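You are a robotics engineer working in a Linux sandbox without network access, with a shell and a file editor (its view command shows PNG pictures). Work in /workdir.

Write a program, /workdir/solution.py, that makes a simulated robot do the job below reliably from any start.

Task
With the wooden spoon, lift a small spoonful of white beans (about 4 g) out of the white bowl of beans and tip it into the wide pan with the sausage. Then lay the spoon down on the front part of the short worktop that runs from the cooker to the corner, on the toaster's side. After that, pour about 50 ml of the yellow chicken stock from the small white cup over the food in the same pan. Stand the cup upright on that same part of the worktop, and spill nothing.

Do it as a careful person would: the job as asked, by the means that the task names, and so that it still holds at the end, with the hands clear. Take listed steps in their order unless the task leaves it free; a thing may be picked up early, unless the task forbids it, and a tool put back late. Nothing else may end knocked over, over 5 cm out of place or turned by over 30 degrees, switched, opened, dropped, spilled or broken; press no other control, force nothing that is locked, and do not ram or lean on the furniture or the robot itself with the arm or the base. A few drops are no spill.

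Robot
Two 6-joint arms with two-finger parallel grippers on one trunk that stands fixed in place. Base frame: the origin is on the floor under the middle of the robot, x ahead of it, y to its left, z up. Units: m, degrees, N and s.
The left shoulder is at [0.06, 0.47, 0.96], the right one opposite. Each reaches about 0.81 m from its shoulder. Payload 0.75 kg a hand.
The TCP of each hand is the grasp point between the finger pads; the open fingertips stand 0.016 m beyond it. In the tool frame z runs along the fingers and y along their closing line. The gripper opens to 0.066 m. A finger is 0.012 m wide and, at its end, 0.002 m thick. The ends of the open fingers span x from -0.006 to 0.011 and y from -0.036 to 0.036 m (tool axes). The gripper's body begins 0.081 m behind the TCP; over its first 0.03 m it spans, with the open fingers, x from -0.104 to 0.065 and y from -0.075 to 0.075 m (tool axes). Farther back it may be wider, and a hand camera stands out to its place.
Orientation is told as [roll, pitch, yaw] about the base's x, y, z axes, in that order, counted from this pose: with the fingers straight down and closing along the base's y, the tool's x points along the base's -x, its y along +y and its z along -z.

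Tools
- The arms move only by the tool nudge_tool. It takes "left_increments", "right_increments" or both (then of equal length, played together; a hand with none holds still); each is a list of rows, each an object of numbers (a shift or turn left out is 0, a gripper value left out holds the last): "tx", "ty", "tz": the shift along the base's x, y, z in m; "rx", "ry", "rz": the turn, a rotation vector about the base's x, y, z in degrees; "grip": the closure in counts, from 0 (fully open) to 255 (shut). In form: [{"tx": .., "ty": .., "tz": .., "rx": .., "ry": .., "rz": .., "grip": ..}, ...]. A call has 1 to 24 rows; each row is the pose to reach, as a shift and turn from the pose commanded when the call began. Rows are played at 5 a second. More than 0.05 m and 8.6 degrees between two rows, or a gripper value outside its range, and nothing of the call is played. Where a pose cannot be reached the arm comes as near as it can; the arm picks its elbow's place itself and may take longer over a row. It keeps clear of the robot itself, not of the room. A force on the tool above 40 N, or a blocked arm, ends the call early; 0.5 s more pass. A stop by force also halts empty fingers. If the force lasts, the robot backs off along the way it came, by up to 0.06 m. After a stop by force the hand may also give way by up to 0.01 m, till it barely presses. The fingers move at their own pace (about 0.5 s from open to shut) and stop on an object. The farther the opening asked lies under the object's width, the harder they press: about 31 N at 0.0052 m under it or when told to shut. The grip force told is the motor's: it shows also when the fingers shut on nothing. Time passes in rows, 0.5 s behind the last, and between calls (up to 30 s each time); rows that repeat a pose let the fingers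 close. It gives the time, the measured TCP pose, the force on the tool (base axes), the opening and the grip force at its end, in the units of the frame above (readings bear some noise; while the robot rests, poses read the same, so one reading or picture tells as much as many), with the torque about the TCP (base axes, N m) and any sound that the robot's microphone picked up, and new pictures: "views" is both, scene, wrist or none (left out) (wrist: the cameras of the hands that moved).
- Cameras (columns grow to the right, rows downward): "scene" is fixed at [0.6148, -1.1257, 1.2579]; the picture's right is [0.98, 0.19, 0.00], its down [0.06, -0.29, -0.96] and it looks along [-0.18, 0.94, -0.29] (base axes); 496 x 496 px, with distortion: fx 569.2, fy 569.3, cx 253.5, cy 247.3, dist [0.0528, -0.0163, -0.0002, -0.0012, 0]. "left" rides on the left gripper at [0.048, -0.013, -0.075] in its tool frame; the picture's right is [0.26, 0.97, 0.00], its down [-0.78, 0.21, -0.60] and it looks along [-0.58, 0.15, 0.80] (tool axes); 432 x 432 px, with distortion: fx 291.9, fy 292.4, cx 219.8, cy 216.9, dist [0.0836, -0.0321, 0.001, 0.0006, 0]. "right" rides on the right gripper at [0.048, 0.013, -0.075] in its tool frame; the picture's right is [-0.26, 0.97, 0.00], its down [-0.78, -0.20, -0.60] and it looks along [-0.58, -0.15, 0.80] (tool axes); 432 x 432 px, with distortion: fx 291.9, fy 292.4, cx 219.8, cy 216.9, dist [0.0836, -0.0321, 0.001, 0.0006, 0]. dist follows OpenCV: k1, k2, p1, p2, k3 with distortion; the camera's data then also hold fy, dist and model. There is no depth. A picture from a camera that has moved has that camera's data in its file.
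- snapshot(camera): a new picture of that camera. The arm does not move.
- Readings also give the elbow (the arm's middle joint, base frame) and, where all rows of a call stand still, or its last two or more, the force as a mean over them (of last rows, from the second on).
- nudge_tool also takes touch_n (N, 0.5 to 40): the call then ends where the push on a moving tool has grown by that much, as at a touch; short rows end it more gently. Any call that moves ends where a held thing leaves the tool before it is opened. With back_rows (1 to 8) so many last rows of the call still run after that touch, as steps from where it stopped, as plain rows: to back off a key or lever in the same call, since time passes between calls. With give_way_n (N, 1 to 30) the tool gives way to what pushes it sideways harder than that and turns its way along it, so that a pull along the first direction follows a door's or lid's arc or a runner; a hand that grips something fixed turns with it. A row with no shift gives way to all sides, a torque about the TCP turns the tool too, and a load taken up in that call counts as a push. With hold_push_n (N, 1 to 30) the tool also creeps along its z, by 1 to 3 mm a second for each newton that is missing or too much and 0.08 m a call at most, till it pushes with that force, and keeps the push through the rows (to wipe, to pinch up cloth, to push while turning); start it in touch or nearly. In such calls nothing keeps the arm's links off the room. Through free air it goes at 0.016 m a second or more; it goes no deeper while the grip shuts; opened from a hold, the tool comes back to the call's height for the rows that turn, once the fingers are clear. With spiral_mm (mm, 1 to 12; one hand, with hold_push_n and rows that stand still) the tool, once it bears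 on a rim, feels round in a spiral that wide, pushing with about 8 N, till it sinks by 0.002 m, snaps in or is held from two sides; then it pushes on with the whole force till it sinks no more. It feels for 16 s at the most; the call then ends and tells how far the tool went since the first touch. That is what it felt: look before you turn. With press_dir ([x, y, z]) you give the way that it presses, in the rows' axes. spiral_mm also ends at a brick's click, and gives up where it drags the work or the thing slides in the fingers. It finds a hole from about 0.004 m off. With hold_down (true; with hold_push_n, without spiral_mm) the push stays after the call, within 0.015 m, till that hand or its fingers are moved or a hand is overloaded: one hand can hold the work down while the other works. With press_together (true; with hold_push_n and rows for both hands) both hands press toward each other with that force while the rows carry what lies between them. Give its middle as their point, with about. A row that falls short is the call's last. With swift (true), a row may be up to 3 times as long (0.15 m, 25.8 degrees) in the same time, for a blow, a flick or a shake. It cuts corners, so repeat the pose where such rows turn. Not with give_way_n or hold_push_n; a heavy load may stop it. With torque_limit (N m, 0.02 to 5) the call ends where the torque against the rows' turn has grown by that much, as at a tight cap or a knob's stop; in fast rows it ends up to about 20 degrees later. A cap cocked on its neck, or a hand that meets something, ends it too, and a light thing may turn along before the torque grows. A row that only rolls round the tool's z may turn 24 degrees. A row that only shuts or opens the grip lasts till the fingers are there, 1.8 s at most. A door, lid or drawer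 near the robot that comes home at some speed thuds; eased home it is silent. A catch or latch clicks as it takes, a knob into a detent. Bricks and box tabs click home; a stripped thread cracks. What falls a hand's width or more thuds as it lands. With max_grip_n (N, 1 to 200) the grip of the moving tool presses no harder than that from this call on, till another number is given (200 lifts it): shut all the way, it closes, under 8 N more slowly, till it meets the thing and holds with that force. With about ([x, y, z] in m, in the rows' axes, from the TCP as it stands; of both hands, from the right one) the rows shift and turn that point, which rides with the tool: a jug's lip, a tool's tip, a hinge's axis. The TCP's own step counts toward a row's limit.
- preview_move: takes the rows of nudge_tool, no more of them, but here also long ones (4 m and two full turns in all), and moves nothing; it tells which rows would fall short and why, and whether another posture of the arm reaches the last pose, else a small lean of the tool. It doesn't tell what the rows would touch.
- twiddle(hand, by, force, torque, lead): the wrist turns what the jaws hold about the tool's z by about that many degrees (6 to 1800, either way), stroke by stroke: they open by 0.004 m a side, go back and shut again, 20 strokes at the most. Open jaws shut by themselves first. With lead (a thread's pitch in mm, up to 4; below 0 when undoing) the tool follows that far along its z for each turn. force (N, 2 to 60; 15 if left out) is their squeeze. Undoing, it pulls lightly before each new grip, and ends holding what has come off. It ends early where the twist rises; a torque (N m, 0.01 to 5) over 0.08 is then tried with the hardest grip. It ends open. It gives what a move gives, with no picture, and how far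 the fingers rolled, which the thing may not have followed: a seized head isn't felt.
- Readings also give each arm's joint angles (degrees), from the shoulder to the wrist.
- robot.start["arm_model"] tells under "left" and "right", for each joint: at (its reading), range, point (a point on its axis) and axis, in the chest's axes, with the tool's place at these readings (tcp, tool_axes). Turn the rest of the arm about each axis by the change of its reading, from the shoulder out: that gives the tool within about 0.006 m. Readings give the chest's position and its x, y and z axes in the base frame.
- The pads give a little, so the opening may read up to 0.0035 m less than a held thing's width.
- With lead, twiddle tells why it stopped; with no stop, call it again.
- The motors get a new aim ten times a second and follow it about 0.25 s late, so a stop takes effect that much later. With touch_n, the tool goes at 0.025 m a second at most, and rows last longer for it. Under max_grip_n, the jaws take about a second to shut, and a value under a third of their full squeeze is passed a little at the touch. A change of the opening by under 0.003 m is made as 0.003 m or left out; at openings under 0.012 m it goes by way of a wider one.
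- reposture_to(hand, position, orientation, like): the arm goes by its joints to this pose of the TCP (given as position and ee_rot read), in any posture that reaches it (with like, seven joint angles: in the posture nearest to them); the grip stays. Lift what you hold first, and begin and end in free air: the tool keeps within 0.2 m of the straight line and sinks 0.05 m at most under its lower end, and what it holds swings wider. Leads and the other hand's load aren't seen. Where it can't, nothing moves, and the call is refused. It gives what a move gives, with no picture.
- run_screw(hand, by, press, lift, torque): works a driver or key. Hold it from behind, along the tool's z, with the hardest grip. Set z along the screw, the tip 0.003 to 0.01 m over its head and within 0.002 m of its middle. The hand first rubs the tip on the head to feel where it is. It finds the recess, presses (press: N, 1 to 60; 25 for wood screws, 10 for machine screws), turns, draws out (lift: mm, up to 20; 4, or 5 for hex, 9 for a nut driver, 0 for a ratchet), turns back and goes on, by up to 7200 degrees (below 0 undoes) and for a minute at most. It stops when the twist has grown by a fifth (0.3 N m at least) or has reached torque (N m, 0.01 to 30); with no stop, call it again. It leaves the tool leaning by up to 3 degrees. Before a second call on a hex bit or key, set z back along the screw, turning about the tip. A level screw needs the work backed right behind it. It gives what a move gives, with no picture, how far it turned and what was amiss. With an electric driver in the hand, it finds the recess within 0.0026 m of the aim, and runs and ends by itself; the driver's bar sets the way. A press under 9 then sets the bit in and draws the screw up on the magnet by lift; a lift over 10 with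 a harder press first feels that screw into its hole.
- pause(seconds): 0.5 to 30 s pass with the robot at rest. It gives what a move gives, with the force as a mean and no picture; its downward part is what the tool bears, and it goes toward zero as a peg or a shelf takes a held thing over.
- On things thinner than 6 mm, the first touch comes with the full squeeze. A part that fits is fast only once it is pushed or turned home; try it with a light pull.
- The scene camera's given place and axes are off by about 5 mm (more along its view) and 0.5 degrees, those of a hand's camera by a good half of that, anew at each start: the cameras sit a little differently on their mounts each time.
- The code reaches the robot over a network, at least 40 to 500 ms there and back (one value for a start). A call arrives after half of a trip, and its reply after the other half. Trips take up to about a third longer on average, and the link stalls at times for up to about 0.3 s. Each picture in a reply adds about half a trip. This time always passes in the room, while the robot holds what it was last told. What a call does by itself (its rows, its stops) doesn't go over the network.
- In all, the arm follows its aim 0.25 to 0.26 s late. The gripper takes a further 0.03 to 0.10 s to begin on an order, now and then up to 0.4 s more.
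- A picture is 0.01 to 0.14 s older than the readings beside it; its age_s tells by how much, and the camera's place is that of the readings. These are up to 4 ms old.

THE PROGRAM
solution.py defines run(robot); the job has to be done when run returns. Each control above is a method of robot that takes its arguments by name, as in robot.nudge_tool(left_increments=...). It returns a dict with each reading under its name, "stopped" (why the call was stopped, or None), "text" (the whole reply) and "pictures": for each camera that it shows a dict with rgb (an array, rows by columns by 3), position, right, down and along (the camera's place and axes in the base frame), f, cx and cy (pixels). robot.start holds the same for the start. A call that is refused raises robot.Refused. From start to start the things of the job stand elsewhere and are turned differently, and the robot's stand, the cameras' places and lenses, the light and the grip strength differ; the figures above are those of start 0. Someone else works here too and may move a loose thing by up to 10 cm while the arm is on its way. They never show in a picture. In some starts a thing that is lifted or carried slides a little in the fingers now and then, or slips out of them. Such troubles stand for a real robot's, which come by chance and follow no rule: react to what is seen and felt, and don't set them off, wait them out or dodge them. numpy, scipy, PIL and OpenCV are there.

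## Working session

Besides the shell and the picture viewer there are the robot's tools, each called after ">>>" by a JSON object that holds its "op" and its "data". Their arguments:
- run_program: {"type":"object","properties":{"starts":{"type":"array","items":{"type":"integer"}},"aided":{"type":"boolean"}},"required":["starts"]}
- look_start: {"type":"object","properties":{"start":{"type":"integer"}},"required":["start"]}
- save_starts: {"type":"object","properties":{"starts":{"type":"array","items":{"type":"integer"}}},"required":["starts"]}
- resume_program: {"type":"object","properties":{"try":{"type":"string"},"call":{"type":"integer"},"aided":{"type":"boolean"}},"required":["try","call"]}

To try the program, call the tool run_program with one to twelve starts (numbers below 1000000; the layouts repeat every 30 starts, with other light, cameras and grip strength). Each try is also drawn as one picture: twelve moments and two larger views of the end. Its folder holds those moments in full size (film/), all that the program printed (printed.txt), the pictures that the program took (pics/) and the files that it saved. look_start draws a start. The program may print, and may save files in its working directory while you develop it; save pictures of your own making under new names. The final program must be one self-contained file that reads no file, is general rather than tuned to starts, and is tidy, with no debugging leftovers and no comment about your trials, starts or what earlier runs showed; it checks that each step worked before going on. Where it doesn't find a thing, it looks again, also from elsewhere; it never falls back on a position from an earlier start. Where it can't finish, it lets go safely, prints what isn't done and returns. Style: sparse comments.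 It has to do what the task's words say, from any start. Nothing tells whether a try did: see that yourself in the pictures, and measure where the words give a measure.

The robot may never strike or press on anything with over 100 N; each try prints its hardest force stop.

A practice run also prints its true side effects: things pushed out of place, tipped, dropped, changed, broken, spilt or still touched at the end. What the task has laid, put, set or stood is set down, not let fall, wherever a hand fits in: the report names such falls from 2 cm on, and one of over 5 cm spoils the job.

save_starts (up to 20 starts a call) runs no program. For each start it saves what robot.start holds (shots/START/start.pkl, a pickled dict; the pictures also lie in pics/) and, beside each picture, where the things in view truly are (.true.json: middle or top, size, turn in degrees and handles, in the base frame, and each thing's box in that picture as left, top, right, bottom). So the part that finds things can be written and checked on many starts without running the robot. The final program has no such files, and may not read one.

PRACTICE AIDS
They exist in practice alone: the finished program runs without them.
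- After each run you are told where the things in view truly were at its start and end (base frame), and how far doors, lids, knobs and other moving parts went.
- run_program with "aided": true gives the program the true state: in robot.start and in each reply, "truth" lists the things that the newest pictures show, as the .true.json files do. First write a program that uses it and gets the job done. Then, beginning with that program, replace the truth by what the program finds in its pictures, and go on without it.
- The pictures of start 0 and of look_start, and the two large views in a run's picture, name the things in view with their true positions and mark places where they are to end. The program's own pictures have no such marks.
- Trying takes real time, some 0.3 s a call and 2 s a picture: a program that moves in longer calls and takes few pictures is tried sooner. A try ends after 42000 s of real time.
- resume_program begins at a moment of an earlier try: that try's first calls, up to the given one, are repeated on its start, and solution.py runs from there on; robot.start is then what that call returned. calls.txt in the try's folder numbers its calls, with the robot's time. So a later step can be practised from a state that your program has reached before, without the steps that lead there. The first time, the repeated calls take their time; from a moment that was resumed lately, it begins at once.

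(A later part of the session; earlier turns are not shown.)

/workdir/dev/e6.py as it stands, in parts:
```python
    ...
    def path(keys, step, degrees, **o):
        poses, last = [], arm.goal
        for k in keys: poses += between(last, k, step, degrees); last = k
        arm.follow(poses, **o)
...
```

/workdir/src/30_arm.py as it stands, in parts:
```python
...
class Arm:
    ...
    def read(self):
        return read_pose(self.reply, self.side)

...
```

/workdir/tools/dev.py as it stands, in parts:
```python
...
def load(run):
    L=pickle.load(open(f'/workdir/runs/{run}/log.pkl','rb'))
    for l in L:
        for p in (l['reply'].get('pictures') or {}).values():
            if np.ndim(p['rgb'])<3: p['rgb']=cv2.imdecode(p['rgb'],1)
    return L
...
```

>>> {"op": "run_program", "data": {"starts": [149,150,151,152,153,154,155,156,157,158,159,160]}}

```text
start 149: the program ran to its end; ended at 274 s after 178 calls; force stops 0; side effects: none; picture: runs/035_start149/film.png
truly, at the start (base frame, m): wooden spoon middle [0.412, -0.369, 0.92], turned 92.0 degrees; bean bowl middle [0.528, -0.44, 0.95], turned -90.0 degrees; saute pan middle [0.399, 0.066, 0.967], turned -178.0 degrees; small white cup middle [0.524, -0.166, 0.95], turned 59.0 degrees; phone middle [0.425, 0.695, 0.918], turned -72.0 degrees; toaster cancel button middle [0.646, -0.468, 0.952], slid to -0.0 (shut 0.0, open 0.002); toaster browning dial middle [0.634, -0.527, 0.952], turned to 100.0 degrees (shut 0.0, open 250.0)
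truly, at the end (base frame, m): wooden spoon middle [0.412, -0.324, 0.92], turned 91.0 degrees; bean bowl middle [0.528, -0.44, 0.95], turned -90.0 degrees; saute pan middle [0.399, 0.066, 0.967], turned -178.0 degrees; short worktop top [0.52, -0.39, 0.914], turned -90.0 degrees; small white cup middle [0.519, -0.277, 0.95], turned -80.0 degrees; phone middle [0.425, 0.695, 0.918], turned -72.0 degrees; toaster cancel button middle [0.646, -0.468, 0.952], slid to -0.0 (shut 0.0, open 0.002)
truly, parts that move: toaster cancel button slides from 0 (shut) to 2 (open) mm: -0 at the start, -0 to -0 on the way, -0 at the end; toaster browning dial turns from 0 (shut) to 250 (open) degrees: 100 at the start, 100 to 100 on the way, 100 at the end; gadget drawer slides from 0 (shut) to 380 (open) mm: 0 at the start, 0 to 0 on the way, 0 at the end; toaster lever slides from 0 (shut) to 76 (open) mm: -0 at the start, -0 to -0 on the way, -0 at the end; rear right ring knob turns from 0 (shut) to 165 (open) degrees: 0 at the start, 0 to 0 on the way, 0 at the end; oven dial turns from 0 (shut) to 260 (open) degrees: 0 at the start, 0 to 0 on the way, 0 at the end; front right ring knob turns from 0 (shut) to 165 (open) degrees: 0 at the start, 0 to 0 on the way, 0 at the end
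4 beans and 51 ml of stock went into the pan.

start 150: the program ran to its end; ended at 300 s after 174 calls; force stops 0; side effects: none; picture: runs/035_start150/film.png
truly, at the start (base frame, m): wooden spoon middle [0.402, -0.352, 0.92], turned 93.0 degrees; bean bowl middle [0.532, -0.484, 0.95], turned 83.0 degrees; saute pan middle [0.454, 0.054, 0.967], turned -154.0 degrees; short worktop top [0.52, -0.39, 0.914], turned -90.0 degrees; small white cup middle [0.509, -0.331, 0.95], turned -128.0 degrees; phone middle [0.425, 0.695, 0.918], turned -72.0 degrees
truly, at the end (base frame, m): wooden spoon middle [0.408, -0.382, 0.92], turned 90.0 degrees; bean bowl middle [0.532, -0.484, 0.95], turned 82.0 degrees; saute pan middle [0.454, 0.054, 0.967], turned -154.0 degrees; short worktop top [0.52, -0.39, 0.914], turned -90.0 degrees; small white cup middle [0.519, -0.26, 0.95], turned -104.0 degrees; phone middle [0.425, 0.695, 0.918], turned -72.0 degrees
truly, parts that move: toaster cancel button slides from 0 (shut) to 2 (open) mm: -0 at the start, -0 to -0 on the way, -0 at the end; toaster browning dial turns from 0 (shut) to 250 (open) degrees: 100 at the start, 100 to 100 on the way, 100 at the end; gadget drawer slides from 0 (shut) to 380 (open) mm: 0 at the start, 0 to 0 on the way, 0 at the end; toaster lever slides from 0 (shut) to 76 (open) mm: -0 at the start, -0 to -0 on the way, -0 at the end; microwave time dial turns from 0 (shut) to 240 (open) degrees: 0 at the start, 0 to 0 on the way, 0 at the end; microwave start button slides from 0 (shut) to 2 (open) mm: -0 at the start, -0 to -0 on the way, -0 at the end; oven dial turns from 0 (shut) to 260 (open) degrees: 0 at the start, 0 to 0 on the way, 0 at the end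; rear right ring knob turns from 0 (shut) to 165 (open) degrees: 0 at the start, 0 to 0 on the way, 0 at the end
4 beans and 49 ml of stock went into the pan.

start 151: the program ran to its end; ended at 597 s after 350 calls; force stops 0; side effects: none; picture: runs/035_start151/film.png
truly, at the start (base frame, m): wooden spoon middle [0.352, -0.352, 0.92], turned 93.0 degrees; bean bowl middle [0.483, -0.343, 0.95], turned 177.0 degrees; saute pan middle [0.405, 0.054, 0.967], turned -154.0 degrees; short worktop top [0.47, -0.39, 0.914], turned -90.0 degrees; small white cup middle [0.47, -0.23, 0.95], turned -90.0 degrees; phone middle [0.375, 0.695, 0.918], turned -72.0 degrees; saucepan middle [0.626, 0.52, 0.992], turned 142.0 degrees; toaster cancel button middle [0.595, -0.468, 0.952], slid to -0.0 (shut 0.0, open 0.002); toaster browning dial middle [0.583, -0.527, 0.952], turned to 100.0 degrees (shut 0.0, open 250.0)
truly, at the end (base frame, m): wooden spoon middle [0.36, -0.488, 0.92], turned 89.0 degrees; bean bowl middle [0.483, -0.343, 0.95], turned 177.0 degrees; saute pan middle [0.405, 0.054, 0.967], turned -154.0 degrees; short worktop top [0.47, -0.39, 0.914], turned -90.0 degrees; small white cup middle [0.412, -0.218, 0.95], turned -22.0 degrees; phone middle [0.375, 0.695, 0.918], turned -72.0 degrees; toaster cancel button middle [0.595, -0.468, 0.952], slid to -0.0 (shut 0.0, open 0.002); saucepan middle [0.626, 0.52, 0.992], turned 142.0 degrees; toaster browning dial middle [0.583, -0.527, 0.952], turned to 100.0 degrees (shut 0.0, open 250.0)
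truly, parts that move: toaster cancel button slides from 0 (shut) to 2 (open) mm: -0 at the start, -0 to -0 on the way, -0 at the end; toaster browning dial turns from 0 (shut) to 250 (open) degrees: 100 at the start, 100 to 100 on the way, 100 at the end; gadget drawer slides from 0 (shut) to 380 (open) mm: 0 at the start, 0 to 0 on the way, 0 at the end; toaster lever slides from 0 (shut) to 76 (open) mm: -0 at the start, -0 to -0 on the way, -0 at the end; oven dial turns from 0 (shut) to 260 (open) degrees: 0 at the start, 0 to 0 on the way, 0 at the end; rear right ring knob turns from 0 (shut) to 165 (open) degrees: 0 at the start, 0 to 0 on the way, 0 at the end; front right ring knob turns from 0 (shut) to 165 (open) degrees: 0 at the start, 0 to 0 on the way, 0 at the end; oven light button slides from 0 (shut) to 2 (open) mm: -0 at the start, -0 to -0 on the way, -0 at the end
4 beans and 49 ml of stock went into the pan.

start 152: the program ran to its end; ended at 424 s after 225 calls; force stops 0; side effects: none; picture: runs/035_start152/film.png
truly, at the start (base frame, m): wooden spoon middle [0.352, -0.352, 0.92], turned 93.0 degrees; bean bowl middle [0.478, -0.553, 0.95], turned -88.0 degrees; saute pan middle [0.405, 0.054, 0.967], turned -154.0 degrees; short worktop top [0.47, -0.39, 0.914], turned -90.0 degrees; small white cup middle [0.493, -0.28, 0.95], turned -60.0 degrees; phone middle [0.375, 0.695, 0.918], turned -72.0 degrees; toaster cancel button middle [0.595, -0.468, 0.952], slid to -0.0 (shut 0.0, open 0.002); saucepan middle [0.626, 0.52, 0.992], turned 142.0 degrees; toaster browning dial middle [0.583, -0.527, 0.952], turned to 100.0 degrees (shut 0.0, open 250.0)
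truly, at the end (base frame, m): wooden spoon middle [0.36, -0.413, 0.92], turned 90.0 degrees; bean bowl middle [0.478, -0.553, 0.95], turned -89.0 degrees; saute pan middle [0.405, 0.054, 0.967], turned -154.0 degrees; short worktop top [0.47, -0.39, 0.914], turned -90.0 degrees; small white cup middle [0.47, -0.259, 0.95], turned -56.0 degrees; phone middle [0.375, 0.695, 0.918], turned -72.0 degrees; toaster cancel button middle [0.595, -0.468, 0.952], slid to -0.0 (shut 0.0, open 0.002); saucepan middle [0.626, 0.52, 0.992], turned 142.0 degrees; toaster browning dial middle [0.583, -0.527, 0.952], turned to 100.0 degrees (shut 0.0, open 250.0)
truly, parts that move: toaster cancel button slides from 0 (shut) to 2 (open) mm: -0 at the start, -0 to -0 on the way, -0 at the end; toaster browning dial turns from 0 (shut) to 250 (open) degrees: 100 at the start, 100 to 100 on the way, 100 at the end; gadget drawer slides from 0 (shut) to 380 (open) mm: 0 at the start, 0 to 0 on the way, 0 at the end; toaster lever slides from 0 (shut) to 76 (open) mm: -0 at the start, -0 to -0 on the way, -0 at the end; microwave stop button slides from 0 (shut) to 2 (open) mm: -0 at the start, -0 to -0 on the way, -0 at the end; microwave time dial turns from 0 (shut) to 240 (open) degrees: 0 at the start, 0 to 0 on the way, 0 at the end; oven dial turns from 0 (shut) to 260 (open) degrees: 0 at the start, 0 to 0 on the way, 0 at the end; rear right ring knob turns from 0 (shut) to 165 (open) degrees: 0 at the start, 0 to 0 on the way, 0 at the end
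3 beans and 50 ml of stock went into the pan.

start 153: the program ran to its end; ended at 399 s after 229 calls; force stops 0; side effects: none; picture: runs/035_start153/film.png
truly, at the start (base frame, m): wooden spoon middle [0.352, -0.352, 0.92], turned 93.0 degrees; bean bowl middle [0.478, -0.44, 0.95], turned -90.0 degrees; saute pan middle [0.404, 0.054, 0.967], turned -154.0 degrees; small white cup middle [0.525, -0.265, 0.95], turned 1.0 degrees; phone middle [0.375, 0.695, 0.918], turned -72.0 degrees; toaster cancel button middle [0.596, -0.468, 0.952], slid to -0.0 (shut 0.0, open 0.002); toaster browning dial middle [0.584, -0.527, 0.952], turned to 100.0 degrees (shut 0.0, open 250.0); saucepan middle [0.626, 0.52, 0.992], turned 142.0 degrees; salt pig middle [0.651, -0.249, 0.973], turned -108.0 degrees; toaster lever middle [0.696, -0.512, 1.04], slid to -0.0 (shut 0.0, open 0.076); cube salt shaker middle [0.676, -0.333, 0.933], turned -86.0 degrees
truly, at the end (base frame, m): wooden spoon middle [0.362, -0.485, 0.92], turned 91.0 degrees; bean bowl middle [0.478, -0.441, 0.95], turned -92.0 degrees; saute pan middle [0.404, 0.054, 0.967], turned -154.0 degrees; small white cup middle [0.462, -0.257, 0.95], turned 2.0 degrees; phone middle [0.375, 0.695, 0.918], turned -72.0 degrees; toaster cancel button middle [0.596, -0.468, 0.952], slid to -0.0 (shut 0.0, open 0.002); toaster browning dial middle [0.584, -0.527, 0.952], turned to 100.0 degrees (shut 0.0, open 250.0); salt pig middle [0.651, -0.249, 0.973], turned -108.0 degrees; saucepan middle [0.626, 0.52, 0.992], turned 142.0 degrees; toaster lever middle [0.696, -0.512, 1.04], slid to -0.0 (shut 0.0, open 0.076)
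truly, parts that move: toaster cancel button slides from 0 (shut) to 2 (open) mm: -0 at the start, -0 to -0 on the way, -0 at the end; toaster browning dial turns from 0 (shut) to 250 (open) degrees: 100 at the start, 100 to 100 on the way, 100 at the end; toaster lever slides from 0 (shut) to 76 (open) mm: -0 at the start, -0 to -0 on the way, -0 at the end; gadget drawer slides from 0 (shut) to 380 (open) mm: 0 at the start, 0 to 0 on the way, 0 at the end; oven dial turns from 0 (shut) to 260 (open) degrees: 0 at the start, 0 to 0 on the way, 0 at the end; rear right ring knob turns from 0 (shut) to 165 (open) degrees: 0 at the start, 0 to 0 on the way, 0 at the end; front right ring knob turns from 0 (shut) to 165 (open) degrees: 0 at the start, 0 to 0 on the way, 0 at the end; oven light button slides from 0 (shut) to 2 (open) mm: -0 at the start, -0 to -0 on the way, -0 at the end
3 beans and 54 ml of stock went into the pan.

start 154: the program ran to its end; ended at 547 s after 295 calls; force stops 0; side effects: spilled 18 ml or g; small cup was dropped, not set down; something was spilt; picture: runs/035_start154/film.png
truly, at the start (base frame, m): wooden spoon middle [0.352, -0.402, 0.92], turned 93.0 degrees; bean bowl middle [0.478, -0.49, 0.95], turned -90.0 degrees; saute pan middle [0.316, -0.006, 0.967], turned -171.0 degrees; short worktop top [0.47, -0.44, 0.914], turned -90.0 degrees; small white cup middle [0.499, -0.281, 0.95], turned -155.0 degrees; phone middle [0.375, 0.645, 0.918], turned -72.0 degrees; saucepan middle [0.626, 0.47, 0.992], turned 142.0 degrees; toaster cancel button middle [0.595, -0.518, 0.952], slid to -0.0 (shut 0.0, open 0.002)
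truly, at the end (base frame, m): wooden spoon middle [0.358, -0.353, 0.92], turned 91.0 degrees; bean bowl middle [0.478, -0.49, 0.95], turned -90.0 degrees; saute pan middle [0.316, -0.006, 0.967], turned -171.0 degrees; short worktop top [0.47, -0.44, 0.914], turned -90.0 degrees; small white cup middle [0.499, -0.228, 0.95], turned -155.0 degrees; phone middle [0.375, 0.645, 0.918], turned -72.0 degrees; saucepan middle [0.626, 0.47, 0.992], turned 142.0 degrees; toaster cancel button middle [0.595, -0.518, 0.952], slid to -0.0 (shut 0.0, open 0.002)
truly, parts that move: toaster cancel button slides from 0 (shut) to 2 (open) mm: -0 at the start, -0 to -0 on the way, -0 at the end; toaster browning dial turns from 0 (shut) to 250 (open) degrees: 100 at the start, 100 to 100 on the way, 100 at the end; gadget drawer slides from 0 (shut) to 380 (open) mm: 0 at the start, 0 to 0 on the way, 0 at the end; toaster lever slides from 0 (shut) to 76 (open) mm: -0 at the start, -0 to -0 on the way, -0 at the end; microwave start button slides from 0 (shut) to 2 (open) mm: -0 at the start, -0 to -0 on the way, -0 at the end; microwave time dial turns from 0 (shut) to 240 (open) degrees: 0 at the start, 0 to 0 on the way, 0 at the end; rear right ring knob turns from 0 (shut) to 165 (open) degrees: 0 at the start, 0 to 0 on the way, 0 at the end; oven dial turns from 0 (shut) to 260 (open) degrees: 0 at the start, 0 to 0 on the way, 0 at the end
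Not done: pour the stock, stand the cup on the worktop (the cup is not to be seen).

start 155: the program ran to its end; ended at 592 s after 294 calls; force stops 0; side effects: none; picture: runs/035_start155/film.png
truly, at the start (base frame, m): wooden spoon middle [0.352, -0.352, 0.92], turned 93.0 degrees; bean bowl middle [0.478, -0.511, 0.95], turned 2.0 degrees; saute pan middle [0.405, 0.054, 0.967], turned -154.0 degrees; short worktop top [0.47, -0.39, 0.914], turned -90.0 degrees; small white cup middle [0.439, -0.333, 0.95], turned -112.0 degrees; phone middle [0.375, 0.695, 0.918], turned -72.0 degrees; saucepan middle [0.626, 0.52, 0.992], turned 142.0 degrees; toaster cancel button middle [0.595, -0.468, 0.952], slid to -0.0 (shut 0.0, open 0.002); toaster browning dial middle [0.583, -0.527, 0.952], turned to 100.0 degrees (shut 0.0, open 250.0)
truly, at the end (base frame, m): wooden spoon middle [0.365, -0.382, 0.92], turned 90.0 degrees; bean bowl middle [0.478, -0.511, 0.95], turned 2.0 degrees; saute pan middle [0.405, 0.054, 0.967], turned -154.0 degrees; short worktop top [0.47, -0.39, 0.914], turned -90.0 degrees; small white cup middle [0.473, -0.26, 0.95], turned -48.0 degrees; phone middle [0.375, 0.695, 0.918], turned -72.0 degrees; saucepan middle [0.626, 0.52, 0.992], turned 142.0 degrees; toaster cancel button middle [0.595, -0.468, 0.952], slid to -0.0 (shut 0.0, open 0.002)
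truly, parts that move: toaster cancel button slides from 0 (shut) to 2 (open) mm: -0 at the start, -0 to -0 on the way, -0 at the end; toaster browning dial turns from 0 (shut) to 250 (open) degrees: 100 at the start, 100 to 100 on the way, 100 at the end; gadget drawer slides from 0 (shut) to 380 (open) mm: 0 at the start, 0 to 0 on the way, 0 at the end; toaster lever slides from 0 (shut) to 76 (open) mm: -0 at the start, -0 to -0 on the way, -0 at the end; microwave start button slides from 0 (shut) to 2 (open) mm: -0 at the start, -0 to -0 on the way, -0 at the end; microwave stop button slides from 0 (shut) to 2 (open) mm: -0 at the start, -0 to -0 on the way, -0 at the end; microwave time dial turns from 0 (shut) to 240 (open) degrees: 0 at the start, 0 to 0 on the way, 0 at the end; oven dial turns from 0 (shut) to 260 (open) degrees: 0 at the start, 0 to 0 on the way, 0 at the end
4 beans and 48 ml of stock went into the pan.

start 156: the program ran to its end; ended at 513 s after 282 calls; force stops 0; side effects: none; picture: runs/035_start156/film.png
truly, at the start (base frame, m): wooden spoon middle [0.352, -0.352, 0.92], turned 93.0 degrees; bean bowl middle [0.478, -0.44, 0.95], turned -90.0 degrees; saute pan middle [0.485, 0.077, 0.967], turned 6.0 degrees; small white cup middle [0.496, -0.229, 0.95], turned 102.0 degrees; phone middle [0.375, 0.695, 0.918], turned -72.0 degrees; saucepan middle [0.626, 0.52, 0.992], turned 142.0 degrees; toaster cancel button middle [0.595, -0.468, 0.952], slid to -0.0 (shut 0.0, open 0.002); toaster browning dial middle [0.583, -0.527, 0.952], turned to 100.0 degrees (shut 0.0, open 250.0)
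truly, at the end (base frame, m): wooden spoon middle [0.363, -0.307, 0.92], turned 90.0 degrees; bean bowl middle [0.478, -0.44, 0.95], turned -90.0 degrees; saute pan middle [0.485, 0.077, 0.967], turned 6.0 degrees; short worktop top [0.47, -0.39, 0.914], turned -90.0 degrees; small white cup middle [0.49, -0.26, 0.95], turned 36.0 degrees; phone middle [0.375, 0.695, 0.918], turned -72.0 degrees; saucepan middle [0.626, 0.52, 0.992], turned 142.0 degrees; toaster cancel button middle [0.595, -0.468, 0.952], slid to -0.0 (shut 0.0, open 0.002)
truly, parts that move: toaster cancel button slides from 0 (shut) to 2 (open) mm: -0 at the start, -0 to -0 on the way, -0 at the end; toaster browning dial turns from 0 (shut) to 250 (open) degrees: 100 at the start, 100 to 100 on the way, 100 at the end; gadget drawer slides from 0 (shut) to 380 (open) mm: 0 at the start, 0 to 0 on the way, 0 at the end; toaster lever slides from 0 (shut) to 76 (open) mm: -0 at the start, -0 to -0 on the way, -0 at the end; microwave start button slides from 0 (shut) to 2 (open) mm: -0 at the start, -0 to -0 on the way, -0 at the end; oven door turns from 0 (shut) to 88 (open) degrees: 0 at the start, 0 to 0 on the way, 0 at the end
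5 beans and 50 ml of stock went into the pan.

start 157: the program ran to its end; ended at 349 s after 215 calls; force stops 0; side effects: none; picture: runs/035_start157/film.png
truly, at the start (base frame, m): wooden spoon middle [0.336, -0.402, 0.92], turned 96.0 degrees; bean bowl middle [0.48, -0.483, 0.95], turned 100.0 degrees; saute pan middle [0.405, 0.054, 0.967], turned -154.0 degrees; short worktop top [0.47, -0.39, 0.914], turned -90.0 degrees; small white cup middle [0.503, -0.285, 0.95], turned -152.0 degrees; phone middle [0.375, 0.695, 0.918], turned -72.0 degrees; hob light button middle [0.549, 0.525, 1.49], slid to -0.0 (shut 0.0, open 0.002); toaster cancel button middle [0.595, -0.468, 0.952], slid to -0.0 (shut 0.0, open 0.002); salt pig middle [0.651, -0.249, 0.973], turned -108.0 degrees; saucepan middle [0.626, 0.52, 0.992], turned 142.0 degrees; toaster browning dial middle [0.583, -0.527, 0.952], turned to 100.0 degrees (shut 0.0, open 250.0)
truly, at the end (base frame, m): wooden spoon middle [0.363, -0.348, 0.92], turned 90.0 degrees; bean bowl middle [0.48, -0.483, 0.95], turned 100.0 degrees; saute pan middle [0.405, 0.054, 0.967], turned -154.0 degrees; short worktop top [0.47, -0.39, 0.914], turned -90.0 degrees; small white cup middle [0.468, -0.255, 0.95], turned -162.0 degrees; phone middle [0.375, 0.695, 0.918], turned -72.0 degrees; hob light button middle [0.549, 0.525, 1.49], slid to -0.0 (shut 0.0, open 0.002); toaster cancel button middle [0.595, -0.468, 0.952], slid to -0.0 (shut 0.0, open 0.002); saucepan middle [0.626, 0.52, 0.992], turned 142.0 degrees; salt pig middle [0.651, -0.249, 0.973], turned -108.0 degrees; toaster browning dial middle [0.583, -0.527, 0.952], turned to 100.0 degrees (shut 0.0, open 250.0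)
truly, parts that move: hob light button slides from 0 (shut) to 2 (open) mm: -0 at the start, -0 to -0 on the way, -0 at the end; toaster cancel button slides from 0 (shut) to 2 (open) mm: -0 at the start, -0 to -0 on the way, -0 at the end; toaster browning dial turns from 0 (shut) to 250 (open) degrees: 100 at the start, 100 to 100 on the way, 100 at the end; toaster lever slides from 0 (shut) to 76 (open) mm: -0 at the start, -0 to -0 on the way, -0 at the end; gadget drawer slides from 0 (shut) to 380 (open) mm: 0 at the start, 0 to 0 on the way, 0 at the end; microwave start button slides from 0 (shut) to 2 (open) mm: -0 at the start, -0 to -0 on the way, -0 at the end; microwave stop button slides from 0 (shut) to 2 (open) mm: -0 at the start, -0 to -0 on the way, -0 at the end; microwave time dial turns from 0 (shut) to 240 (open) degrees: 0 at the start, 0 to 0 on the way, 0 at the end
4 beans and 52 ml of stock went into the pan.

start 158: the program ran to its end; ended at 361 s after 222 calls; force stops 0; side effects: none; picture: runs/035_start158/film.png
truly, at the start (base frame, m): wooden spoon middle [0.352, -0.402, 0.92], turned 93.0 degrees; bean bowl middle [0.475, -0.406, 0.95], turned 87.0 degrees; saute pan middle [0.367, 0.063, 0.967], turned -180.0 degrees; short worktop top [0.47, -0.44, 0.914], turned -90.0 degrees; small white cup middle [0.451, -0.25, 0.95], turned -115.0 degrees; phone middle [0.375, 0.645, 0.918], turned -72.0 degrees; saucepan middle [0.626, 0.47, 0.992], turned 142.0 degrees
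truly, at the end (base frame, m): wooden spoon middle [0.357, -0.592, 0.92], turned 90.0 degrees; bean bowl middle [0.475, -0.406, 0.95], turned 86.0 degrees; saute pan middle [0.367, 0.063, 0.967], turned -180.0 degrees; short worktop top [0.47, -0.44, 0.914], turned -90.0 degrees; small white cup middle [0.449, -0.264, 0.95], turned -116.0 degrees; phone middle [0.375, 0.645, 0.918], turned -72.0 degrees; saucepan middle [0.626, 0.47, 0.992], turned 142.0 degrees
truly, parts that move: toaster cancel button slides from 0 (shut) to 2 (open) mm: -0 at the start, -0 to -0 on the way, -0 at the end; toaster browning dial turns from 0 (shut) to 250 (open) degrees: 100 at the start, 100 to 100 on the way, 100 at the end; gadget drawer slides from 0 (shut) to 380 (open) mm: 0 at the start, 0 to 0 on the way, 0 at the end; toaster lever slides from 0 (shut) to 76 (open) mm: -0 at the start, -0 to -0 on the way, -0 at the end; oven dial turns from 0 (shut) to 260 (open) degrees: 0 at the start, 0 to 0 on the way, 0 at the end; rear right ring knob turns from 0 (shut) to 165 (open) degrees: 0 at the start, 0 to 0 on the way, 0 at the end; front right ring knob turns from 0 (shut) to 165 (open) degrees: 0 at the start, 0 to 0 on the way, 0 at the end; oven light button slides from 0 (shut) to 2 (open) mm: -0 at the start, -0 to -0 on the way, -0 at the end
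5 beans and 55 ml of stock went into the pan.

start 159: the program ran to its end; ended at 243 s after 138 calls; force stops 0; side effects: none; picture: runs/035_start159/film.png
truly, at the start (base frame, m): wooden spoon middle [0.349, -0.423, 0.92], turned 89.0 degrees; bean bowl middle [0.479, -0.458, 0.95], turned -5.0 degrees; saute pan middle [0.405, 0.054, 0.967], turned -154.0 degrees; short worktop top [0.47, -0.39, 0.914], turned -90.0 degrees; small white cup middle [0.448, -0.324, 0.95], turned -21.0 degrees; phone middle [0.375, 0.695, 0.918], turned -72.0 degrees; toaster cancel button middle [0.595, -0.468, 0.952], slid to -0.0 (shut 0.0, open 0.002); saucepan middle [0.626, 0.52, 0.992], turned 142.0 degrees; salt pig middle [0.651, -0.249, 0.973], turned -108.0 degrees; toaster browning dial middle [0.583, -0.527, 0.952], turned to 100.0 degrees (shut 0.0, open 250.0)
truly, at the end (base frame, m): wooden spoon middle [0.364, -0.336, 0.92], turned 90.0 degrees; bean bowl middle [0.479, -0.458, 0.95], turned -5.0 degrees; saute pan middle [0.405, 0.054, 0.967], turned -154.0 degrees; short worktop top [0.47, -0.39, 0.914], turned -90.0 degrees; small white cup middle [0.473, -0.259, 0.95], turned 0.0 degrees; phone middle [0.375, 0.695, 0.918], turned -72.0 degrees; toaster cancel button middle [0.595, -0.468, 0.952], slid to -0.0 (shut 0.0, open 0.002); salt pig middle [0.651, -0.249, 0.973], turned -108.0 degrees; saucepan middle [0.626, 0.52, 0.992], turned 142.0 degrees; toaster browning dial middle [0.583, -0.527, 0.952], turned to 100.0 degrees (shut 0.0, open 250.0)
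truly, parts that move: toaster cancel button slides from 0 (shut) to 2 (open) mm: -0 at the start, -0 to -0 on the way, -0 at the end; toaster browning dial turns from 0 (shut) to 250 (open) degrees: 100 at the start, 100 to 100 on the way, 100 at the end; gadget drawer slides from 0 (shut) to 380 (open) mm: 0 at the start, 0 to 0 on the way, 0 at the end; toaster lever slides from 0 (shut) to 76 (open) mm: -0 at the start, -0 to -0 on the way, -0 at the end; oven dial turns from 0 (shut) to 260 (open) degrees: 0 at the start, 0 to 0 on the way, 0 at the end; rear right ring knob turns from 0 (shut) to 165 (open) degrees: 0 at the start, 0 to 0 on the way, 0 at the end; front right ring knob turns from 0 (shut) to 165 (open) degrees: 0 at the start, 0 to 0 on the way, 0 at the end; oven light button slides from 0 (shut) to 2 (open) mm: -0 at the start, -0 to -0 on the way, -0 at the end
4 beans and 51 ml of stock went into the pan.

start 160: the program ran to its end; ended at 492 s after 240 calls; force stops 0; side effects: none; picture: runs/035_start160/film.png
truly, at the start (base frame, m): wooden spoon middle [0.452, -0.352, 0.92], turned 93.0 degrees; bean bowl middle [0.578, -0.44, 0.95], turned -90.0 degrees; saute pan middle [0.431, 0.054, 0.967], turned -178.0 degrees; short worktop top [0.57, -0.39, 0.914], turned -90.0 degrees; small white cup middle [0.596, -0.179, 0.95], turned 78.0 degrees; phone middle [0.475, 0.695, 0.918], turned -72.0 degrees
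truly, at the end (base frame, m): wooden spoon middle [0.453, -0.309, 0.92], turned 90.0 degrees; bean bowl middle [0.578, -0.44, 0.95], turned -91.0 degrees; saute pan middle [0.431, 0.054, 0.967], turned -178.0 degrees; short worktop top [0.57, -0.39, 0.914], turned -90.0 degrees; small white cup middle [0.579, -0.277, 0.95], turned -15.0 degrees
truly, parts that move: toaster browning dial turns from 0 (shut) to 250 (open) degrees: 100 at the start, 100 to 100 on the way, 100 at the end; gadget drawer slides from 0 (shut) to 380 (open) mm: 0 at the start, 0 to 0 on the way, 0 at the end; toaster cancel button slides from 0 (shut) to 2 (open) mm: -0 at the start, -0 to -0 on the way, -0 at the end; toaster lever slides from 0 (shut) to 76 (open) mm: -0 at the start, -0 to -0 on the way, -0 at the end; oven dial turns from 0 (shut) to 260 (open) degrees: 0 at the start, 0 to 0 on the way, 0 at the end; front right ring knob turns from 0 (shut) to 165 (open) degrees: 0 at the start, 0 to 0 on the way, 0 at the end; rear right ring knob turns from 0 (shut) to 165 (open) degrees: 0 at the start, 0 to 0 on the way, 0 at the end
4 beans and 47 ml of stock went into the pan.
```

View /workdir/runs/035_start154/film.png

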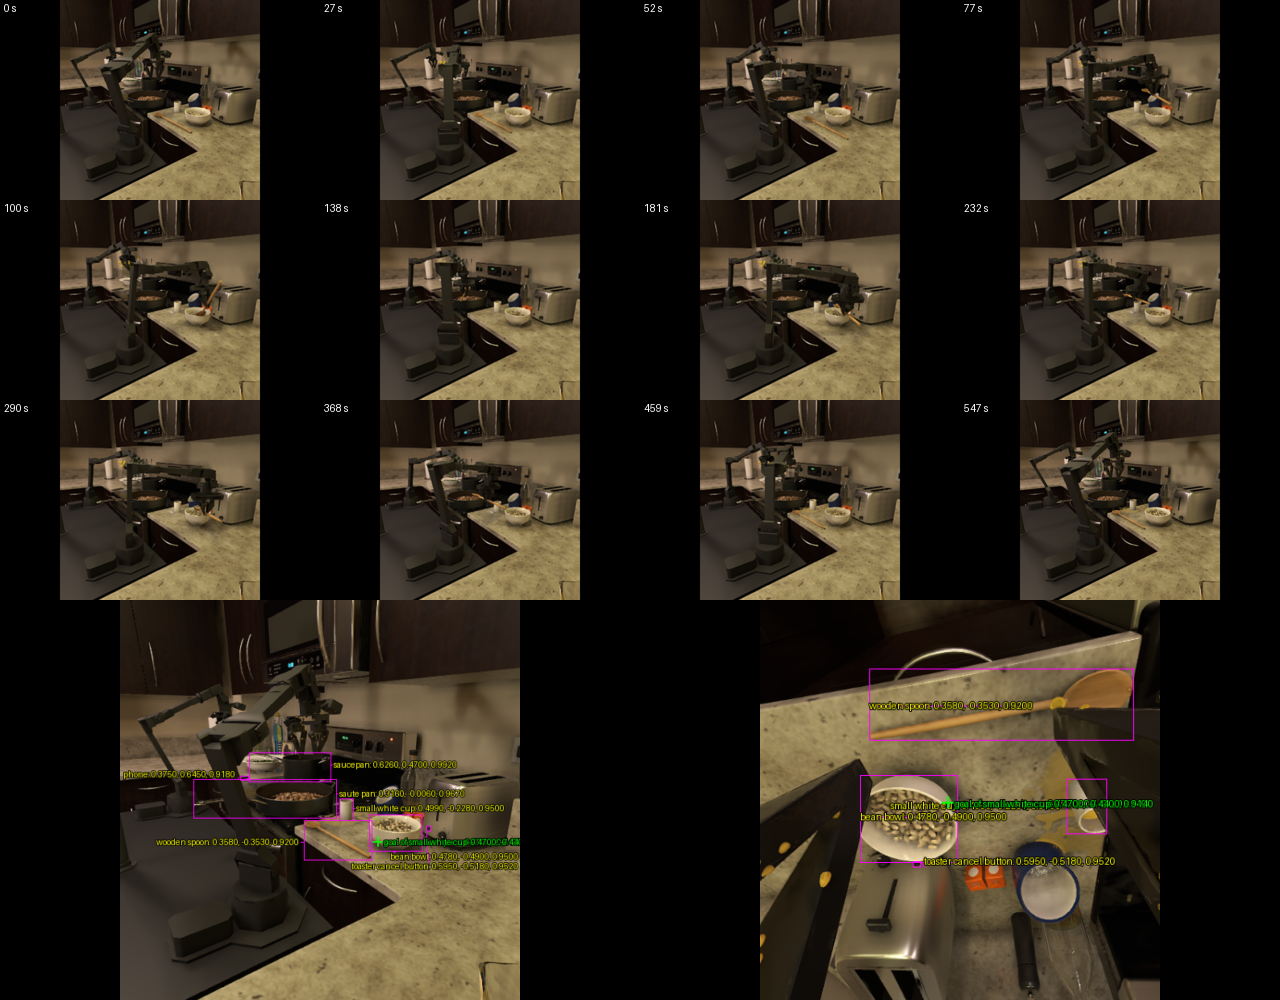

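```bash
cd /workdir && ls runs/035_start154 && tail -75 runs/035_start154/calls.txt | cut -c1-220; ls runs/035_start154/pics | tail -70
```

```text
calls.txt
film
film.png
pics
printed.txt
solution.py
221 436.8 s snapshot
222 439.5 s nudge_tool
223 439.9 s snapshot
224 442.4 s nudge_tool
225 442.8 s snapshot
226 444.8 s nudge_tool
227 445.2 s snapshot
228 448.3 s nudge_tool
229 448.6 s snapshot
230 451.3 s nudge_tool
231 451.7 s snapshot
232 455.1 s nudge_tool
233 455.4 s snapshot
234 458.7 s nudge_tool
235 459.0 s snapshot
236 460.3 s nudge_tool
237 462.1 s nudge_tool
238 462.4 s snapshot
239 463.7 s nudge_tool
240 464.1 s snapshot
241 466.7 s nudge_tool
242 467.0 s snapshot
243 469.5 s nudge_tool
244 469.9 s snapshot
245 472.0 s nudge_tool
246 472.3 s snapshot
247 475.2 s nudge_tool
248 475.6 s snapshot
249 478.2 s nudge_tool
250 478.6 s snapshot
251 481.9 s nudge_tool
252 482.3 s snapshot
253 485.6 s nudge_tool
254 485.9 s snapshot
255 487.4 s nudge_tool
256 489.1 s nudge_tool
257 489.5 s snapshot
258 490.8 s nudge_tool
259 491.1 s snapshot
260 493.8 s nudge_tool
261 494.2 s snapshot
262 496.7 s nudge_tool
263 497.0 s snapshot
264 499.1 s nudge_tool
265 499.5 s snapshot
266 502.4 s nudge_tool
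267 502.8 s snapshot
268 505.5 s nudge_tool
269 505.8 s snapshot
270 509.2 s nudge_tool
271 509.6 s snapshot
272 512.8 s nudge_tool
273 513.2 s snapshot
274 514.5 s nudge_tool
275 516.3 s nudge_tool
276 516.7 s snapshot
277 517.9 s nudge_tool
278 518.3 s snapshot
279 521.0 s nudge_tool
280 521.4 s snapshot
281 523.9 s nudge_tool
282 524.3 s snapshot
283 526.3 s nudge_tool
284 526.7 s snapshot
285 529.7 s nudge_tool
286 530.0 s snapshot
287 532.7 s nudge_tool
288 533.0 s snapshot
289 536.3 s nudge_tool
290 536.7 s snapshot
291 539.9 s nudge_tool
292 540.3 s snapshot
293 541.6 s nudge_tool
294 543.9 s nudge_tool
295 546.8 s nudge_tool
261_left.json
261_left.png
263_right.json
263_right.png
265_right.json
265_right.png
267_right.json
267_right.png
269_right.json
269_right.png
271_right.json
271_right.png
273_right.json
273_right.png
276_right.json
276_right.png
279_right.json
279_right.png
281_left.json
281_left.png
283_right.json
283_right.png
285_right.json
285_right.png
287_right.json
287_right.png
289_right.json
289_right.png
291_right.json
291_right.png
293_right.json
293_right.png
296_right.json
296_right.png
299_right.json
299_right.png
301_left.json
301_left.png
303_right.json
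303_right.png
305_right.json
305_right.png
307_right.json
307_right.png
309_right.json
309_right.png
311_right.json
311_right.png
313_right.json
313_right.png
316_right.json
316_right.png
319_right.json
319_right.png
321_left.json
321_left.png
323_right.json
323_right.png
325_right.json
325_right.png
327_right.json
327_right.png
329_right.json
329_right.png
331_right.json
331_right.png
333_right.json
333_right.png
336_right.json
336_right.png
```

```bash
cd /workdir && sed -n 170,222p runs/035_start154/calls.txt | tr '\n' ';' ; cat > tools/picsheet.py <<'EOF'
import sys,glob,cv2,json,numpy as np
run,a,b=sys.argv[1],int(sys.argv[2]),int(sys.argv[3]); size=int(sys.argv[4]) if len(sys.argv)>4 else 260; cols=int(sys.argv[5]) if len(sys.argv)>5 else 5
fs=[f for f in sorted(glob.glob(f'/workdir/runs/{run}/pics/*.png')) if a<=int(f.split('/')[-1][:3])<=b]
ims=[]
for f in fs:
    im=cv2.resize(cv2.imread(f),(size,size),interpolation=cv2.INTER_AREA); j=json.load(open(f[:-3]+'json'))
    cv2.putText(im,f.split('/')[-1][:5]+' '+' '.join(f'{v:.3f}' for v in j['position']),(3,14),0,0.42,(0,255,255),1); ims.append(im)
while len(ims)%cols: ims.append(0*ims[0])
cv2.imwrite('/workdir/view/a.png',np.vstack([np.hstack(ims[i:i+cols]) for i in range(0,len(ims),cols)]))
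EOF
python3 tools/picsheet.py 035_start154 208 248
```

```text
170 345.7 s snapshot;171 350.6 s nudge_tool;172 354.9 s nudge_tool;173 359.8 s nudge_tool;174 361.3 s nudge_tool;175 361.6 s snapshot;176 362.3 s snapshot;177 367.9 s nudge_tool;178 369.6 s nudge_tool;179 370.0 s snapshot;180 371.5 s nudge_tool;181 372.8 s nudge_tool;182 376.3 s nudge_tool;183 378.6 s nudge_tool;184 380.6 s nudge_tool;185 380.9 s snapshot;186 384.0 s nudge_tool;187 384.3 s snapshot;188 389.4 s nudge_tool;189 389.8 s snapshot;190 392.4 s nudge_tool;191 392.9 s snapshot;192 394.2 s nudge_tool;193 394.6 s snapshot;194 396.1 s nudge_tool;195 396.4 s snapshot;196 398.7 s nudge_tool;197 399.8 s nudge_tool;198 400.8 s nudge_tool;199 401.2 s snapshot;200 403.5 s nudge_tool;201 405.0 s nudge_tool;202 405.4 s snapshot;203 407.9 s nudge_tool;204 408.3 s snapshot;205 410.7 s nudge_tool;206 411.1 s snapshot;207 414.2 s nudge_tool;208 414.6 s snapshot;209 417.5 s nudge_tool;210 417.8 s snapshot;211 420.9 s nudge_tool;212 421.2 s snapshot;213 424.2 s nudge_tool;214 424.6 s snapshot;215 428.8 s nudge_tool;216 430.3 s nudge_tool;217 431.4 s nudge_tool;218 434.9 s nudge_tool;219 435.2 s snapshot;220 436.5 s nudge_tool;221 436.8 s snapshot;222 439.5 s nudge_tool;
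```

View /workdir/view/a.png

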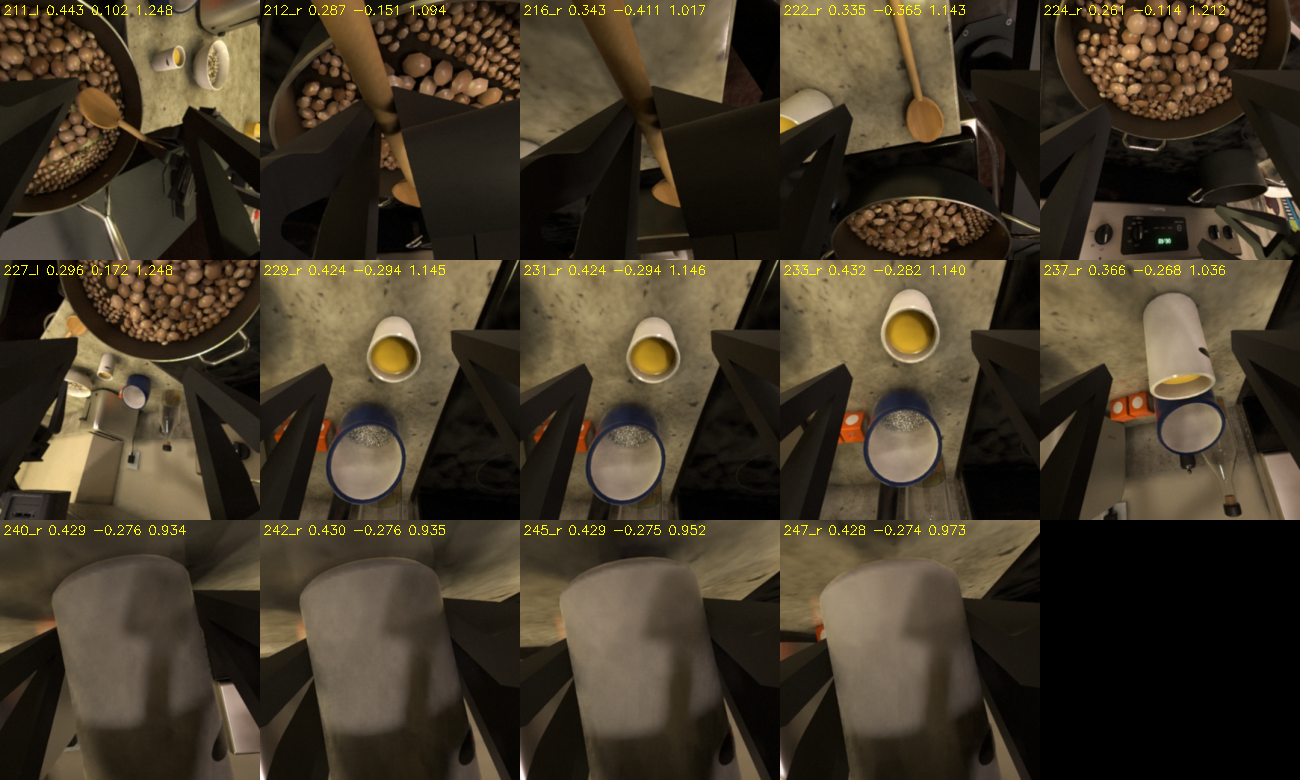

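```bash
cd /workdir && python3 tools/picsheet.py 035_start154 247 278
```

```text
(no output)
```

View /workdir/view/a.png

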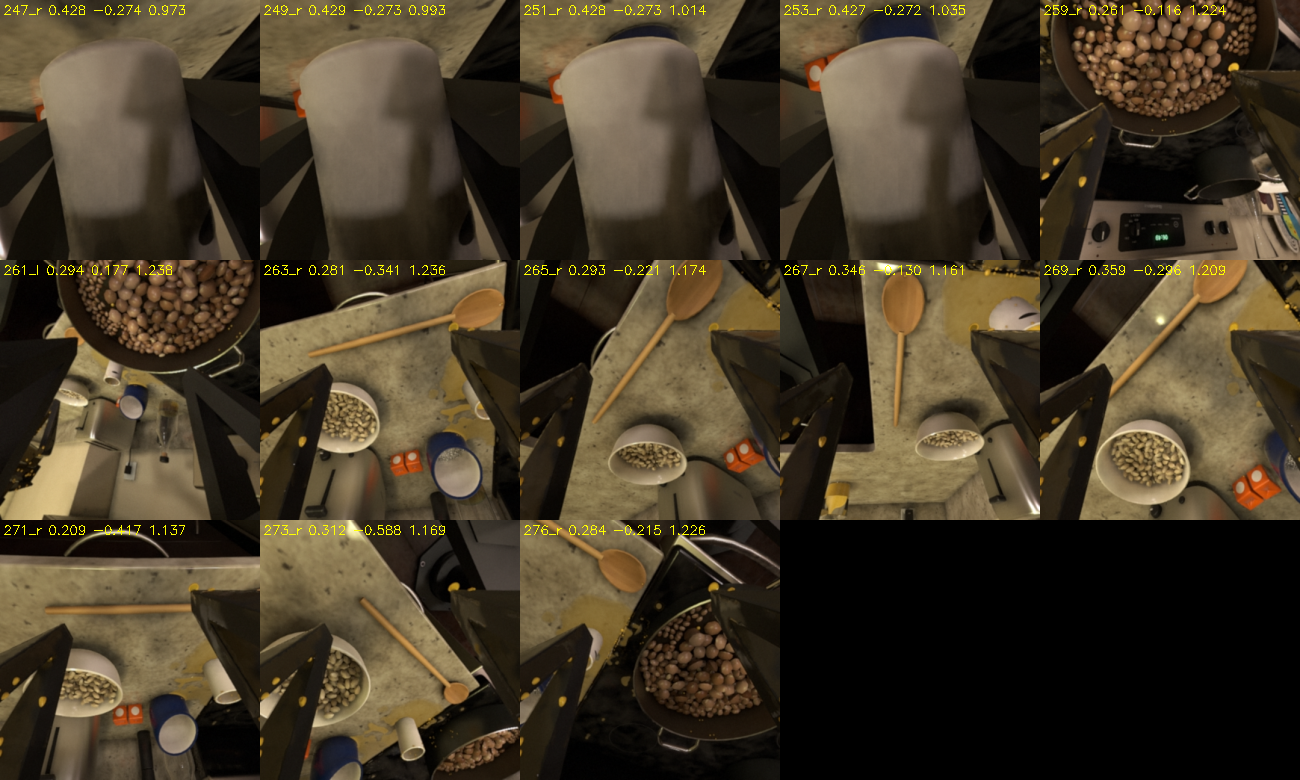

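```bash
cd /workdir; cat runs/035_start154/pics/211_left.json; cat > tools/finalcheck.py <<'EOF'
import sys,glob,cv2,json,numpy as np,os
rows=[]
for run in [r for a in sys.argv[1:] for r in sorted(glob.glob(f'/workdir/runs/{a}*'))]:
    fs=sorted(glob.glob(run+'/pics/*_left.png')); js=[json.load(open(f[:-3]+'json')) for f in fs]
    over=[f for f,j in zip(fs,js) if j['down'][2]<0.2 and not f.endswith('000_left.png')]
    ims=[cv2.resize(cv2.imread(f)[120:240,105:225],(215,215),interpolation=cv2.INTER_CUBIC) for f in over[-2:]]
    im=np.hstack(ims); txt=open(run+'/printed.txt').read().strip().split('\n')[-1][:8]
    cv2.putText(im,os.path.basename(run)[9:]+': '+txt,(3,16),0,0.55,(0,255,255),2); rows.append(im)
while len(rows)%3: rows.append(0*rows[0])
cv2.imwrite('/workdir/view/b.png',np.vstack([np.hstack(rows[i:i+3]) for i in range(0,len(rows),3)]))
EOF
python3 tools/finalcheck.py 035
```

```text
{"position": [0.4428, 0.1019, 1.2477], "right": [-0.1216, -0.8136, 0.5685], "down": [-0.9664, 0.2276, 0.1191], "along": [-0.2263, -0.535, -0.814], "f": 291.9, "cx": 219.8, "cy": 216.9, "fy": 292.4, "dist": [0.0836, -0.0321, 0.001, 0.0006, 0], "model": "radial", "age_s": 0.023}
```

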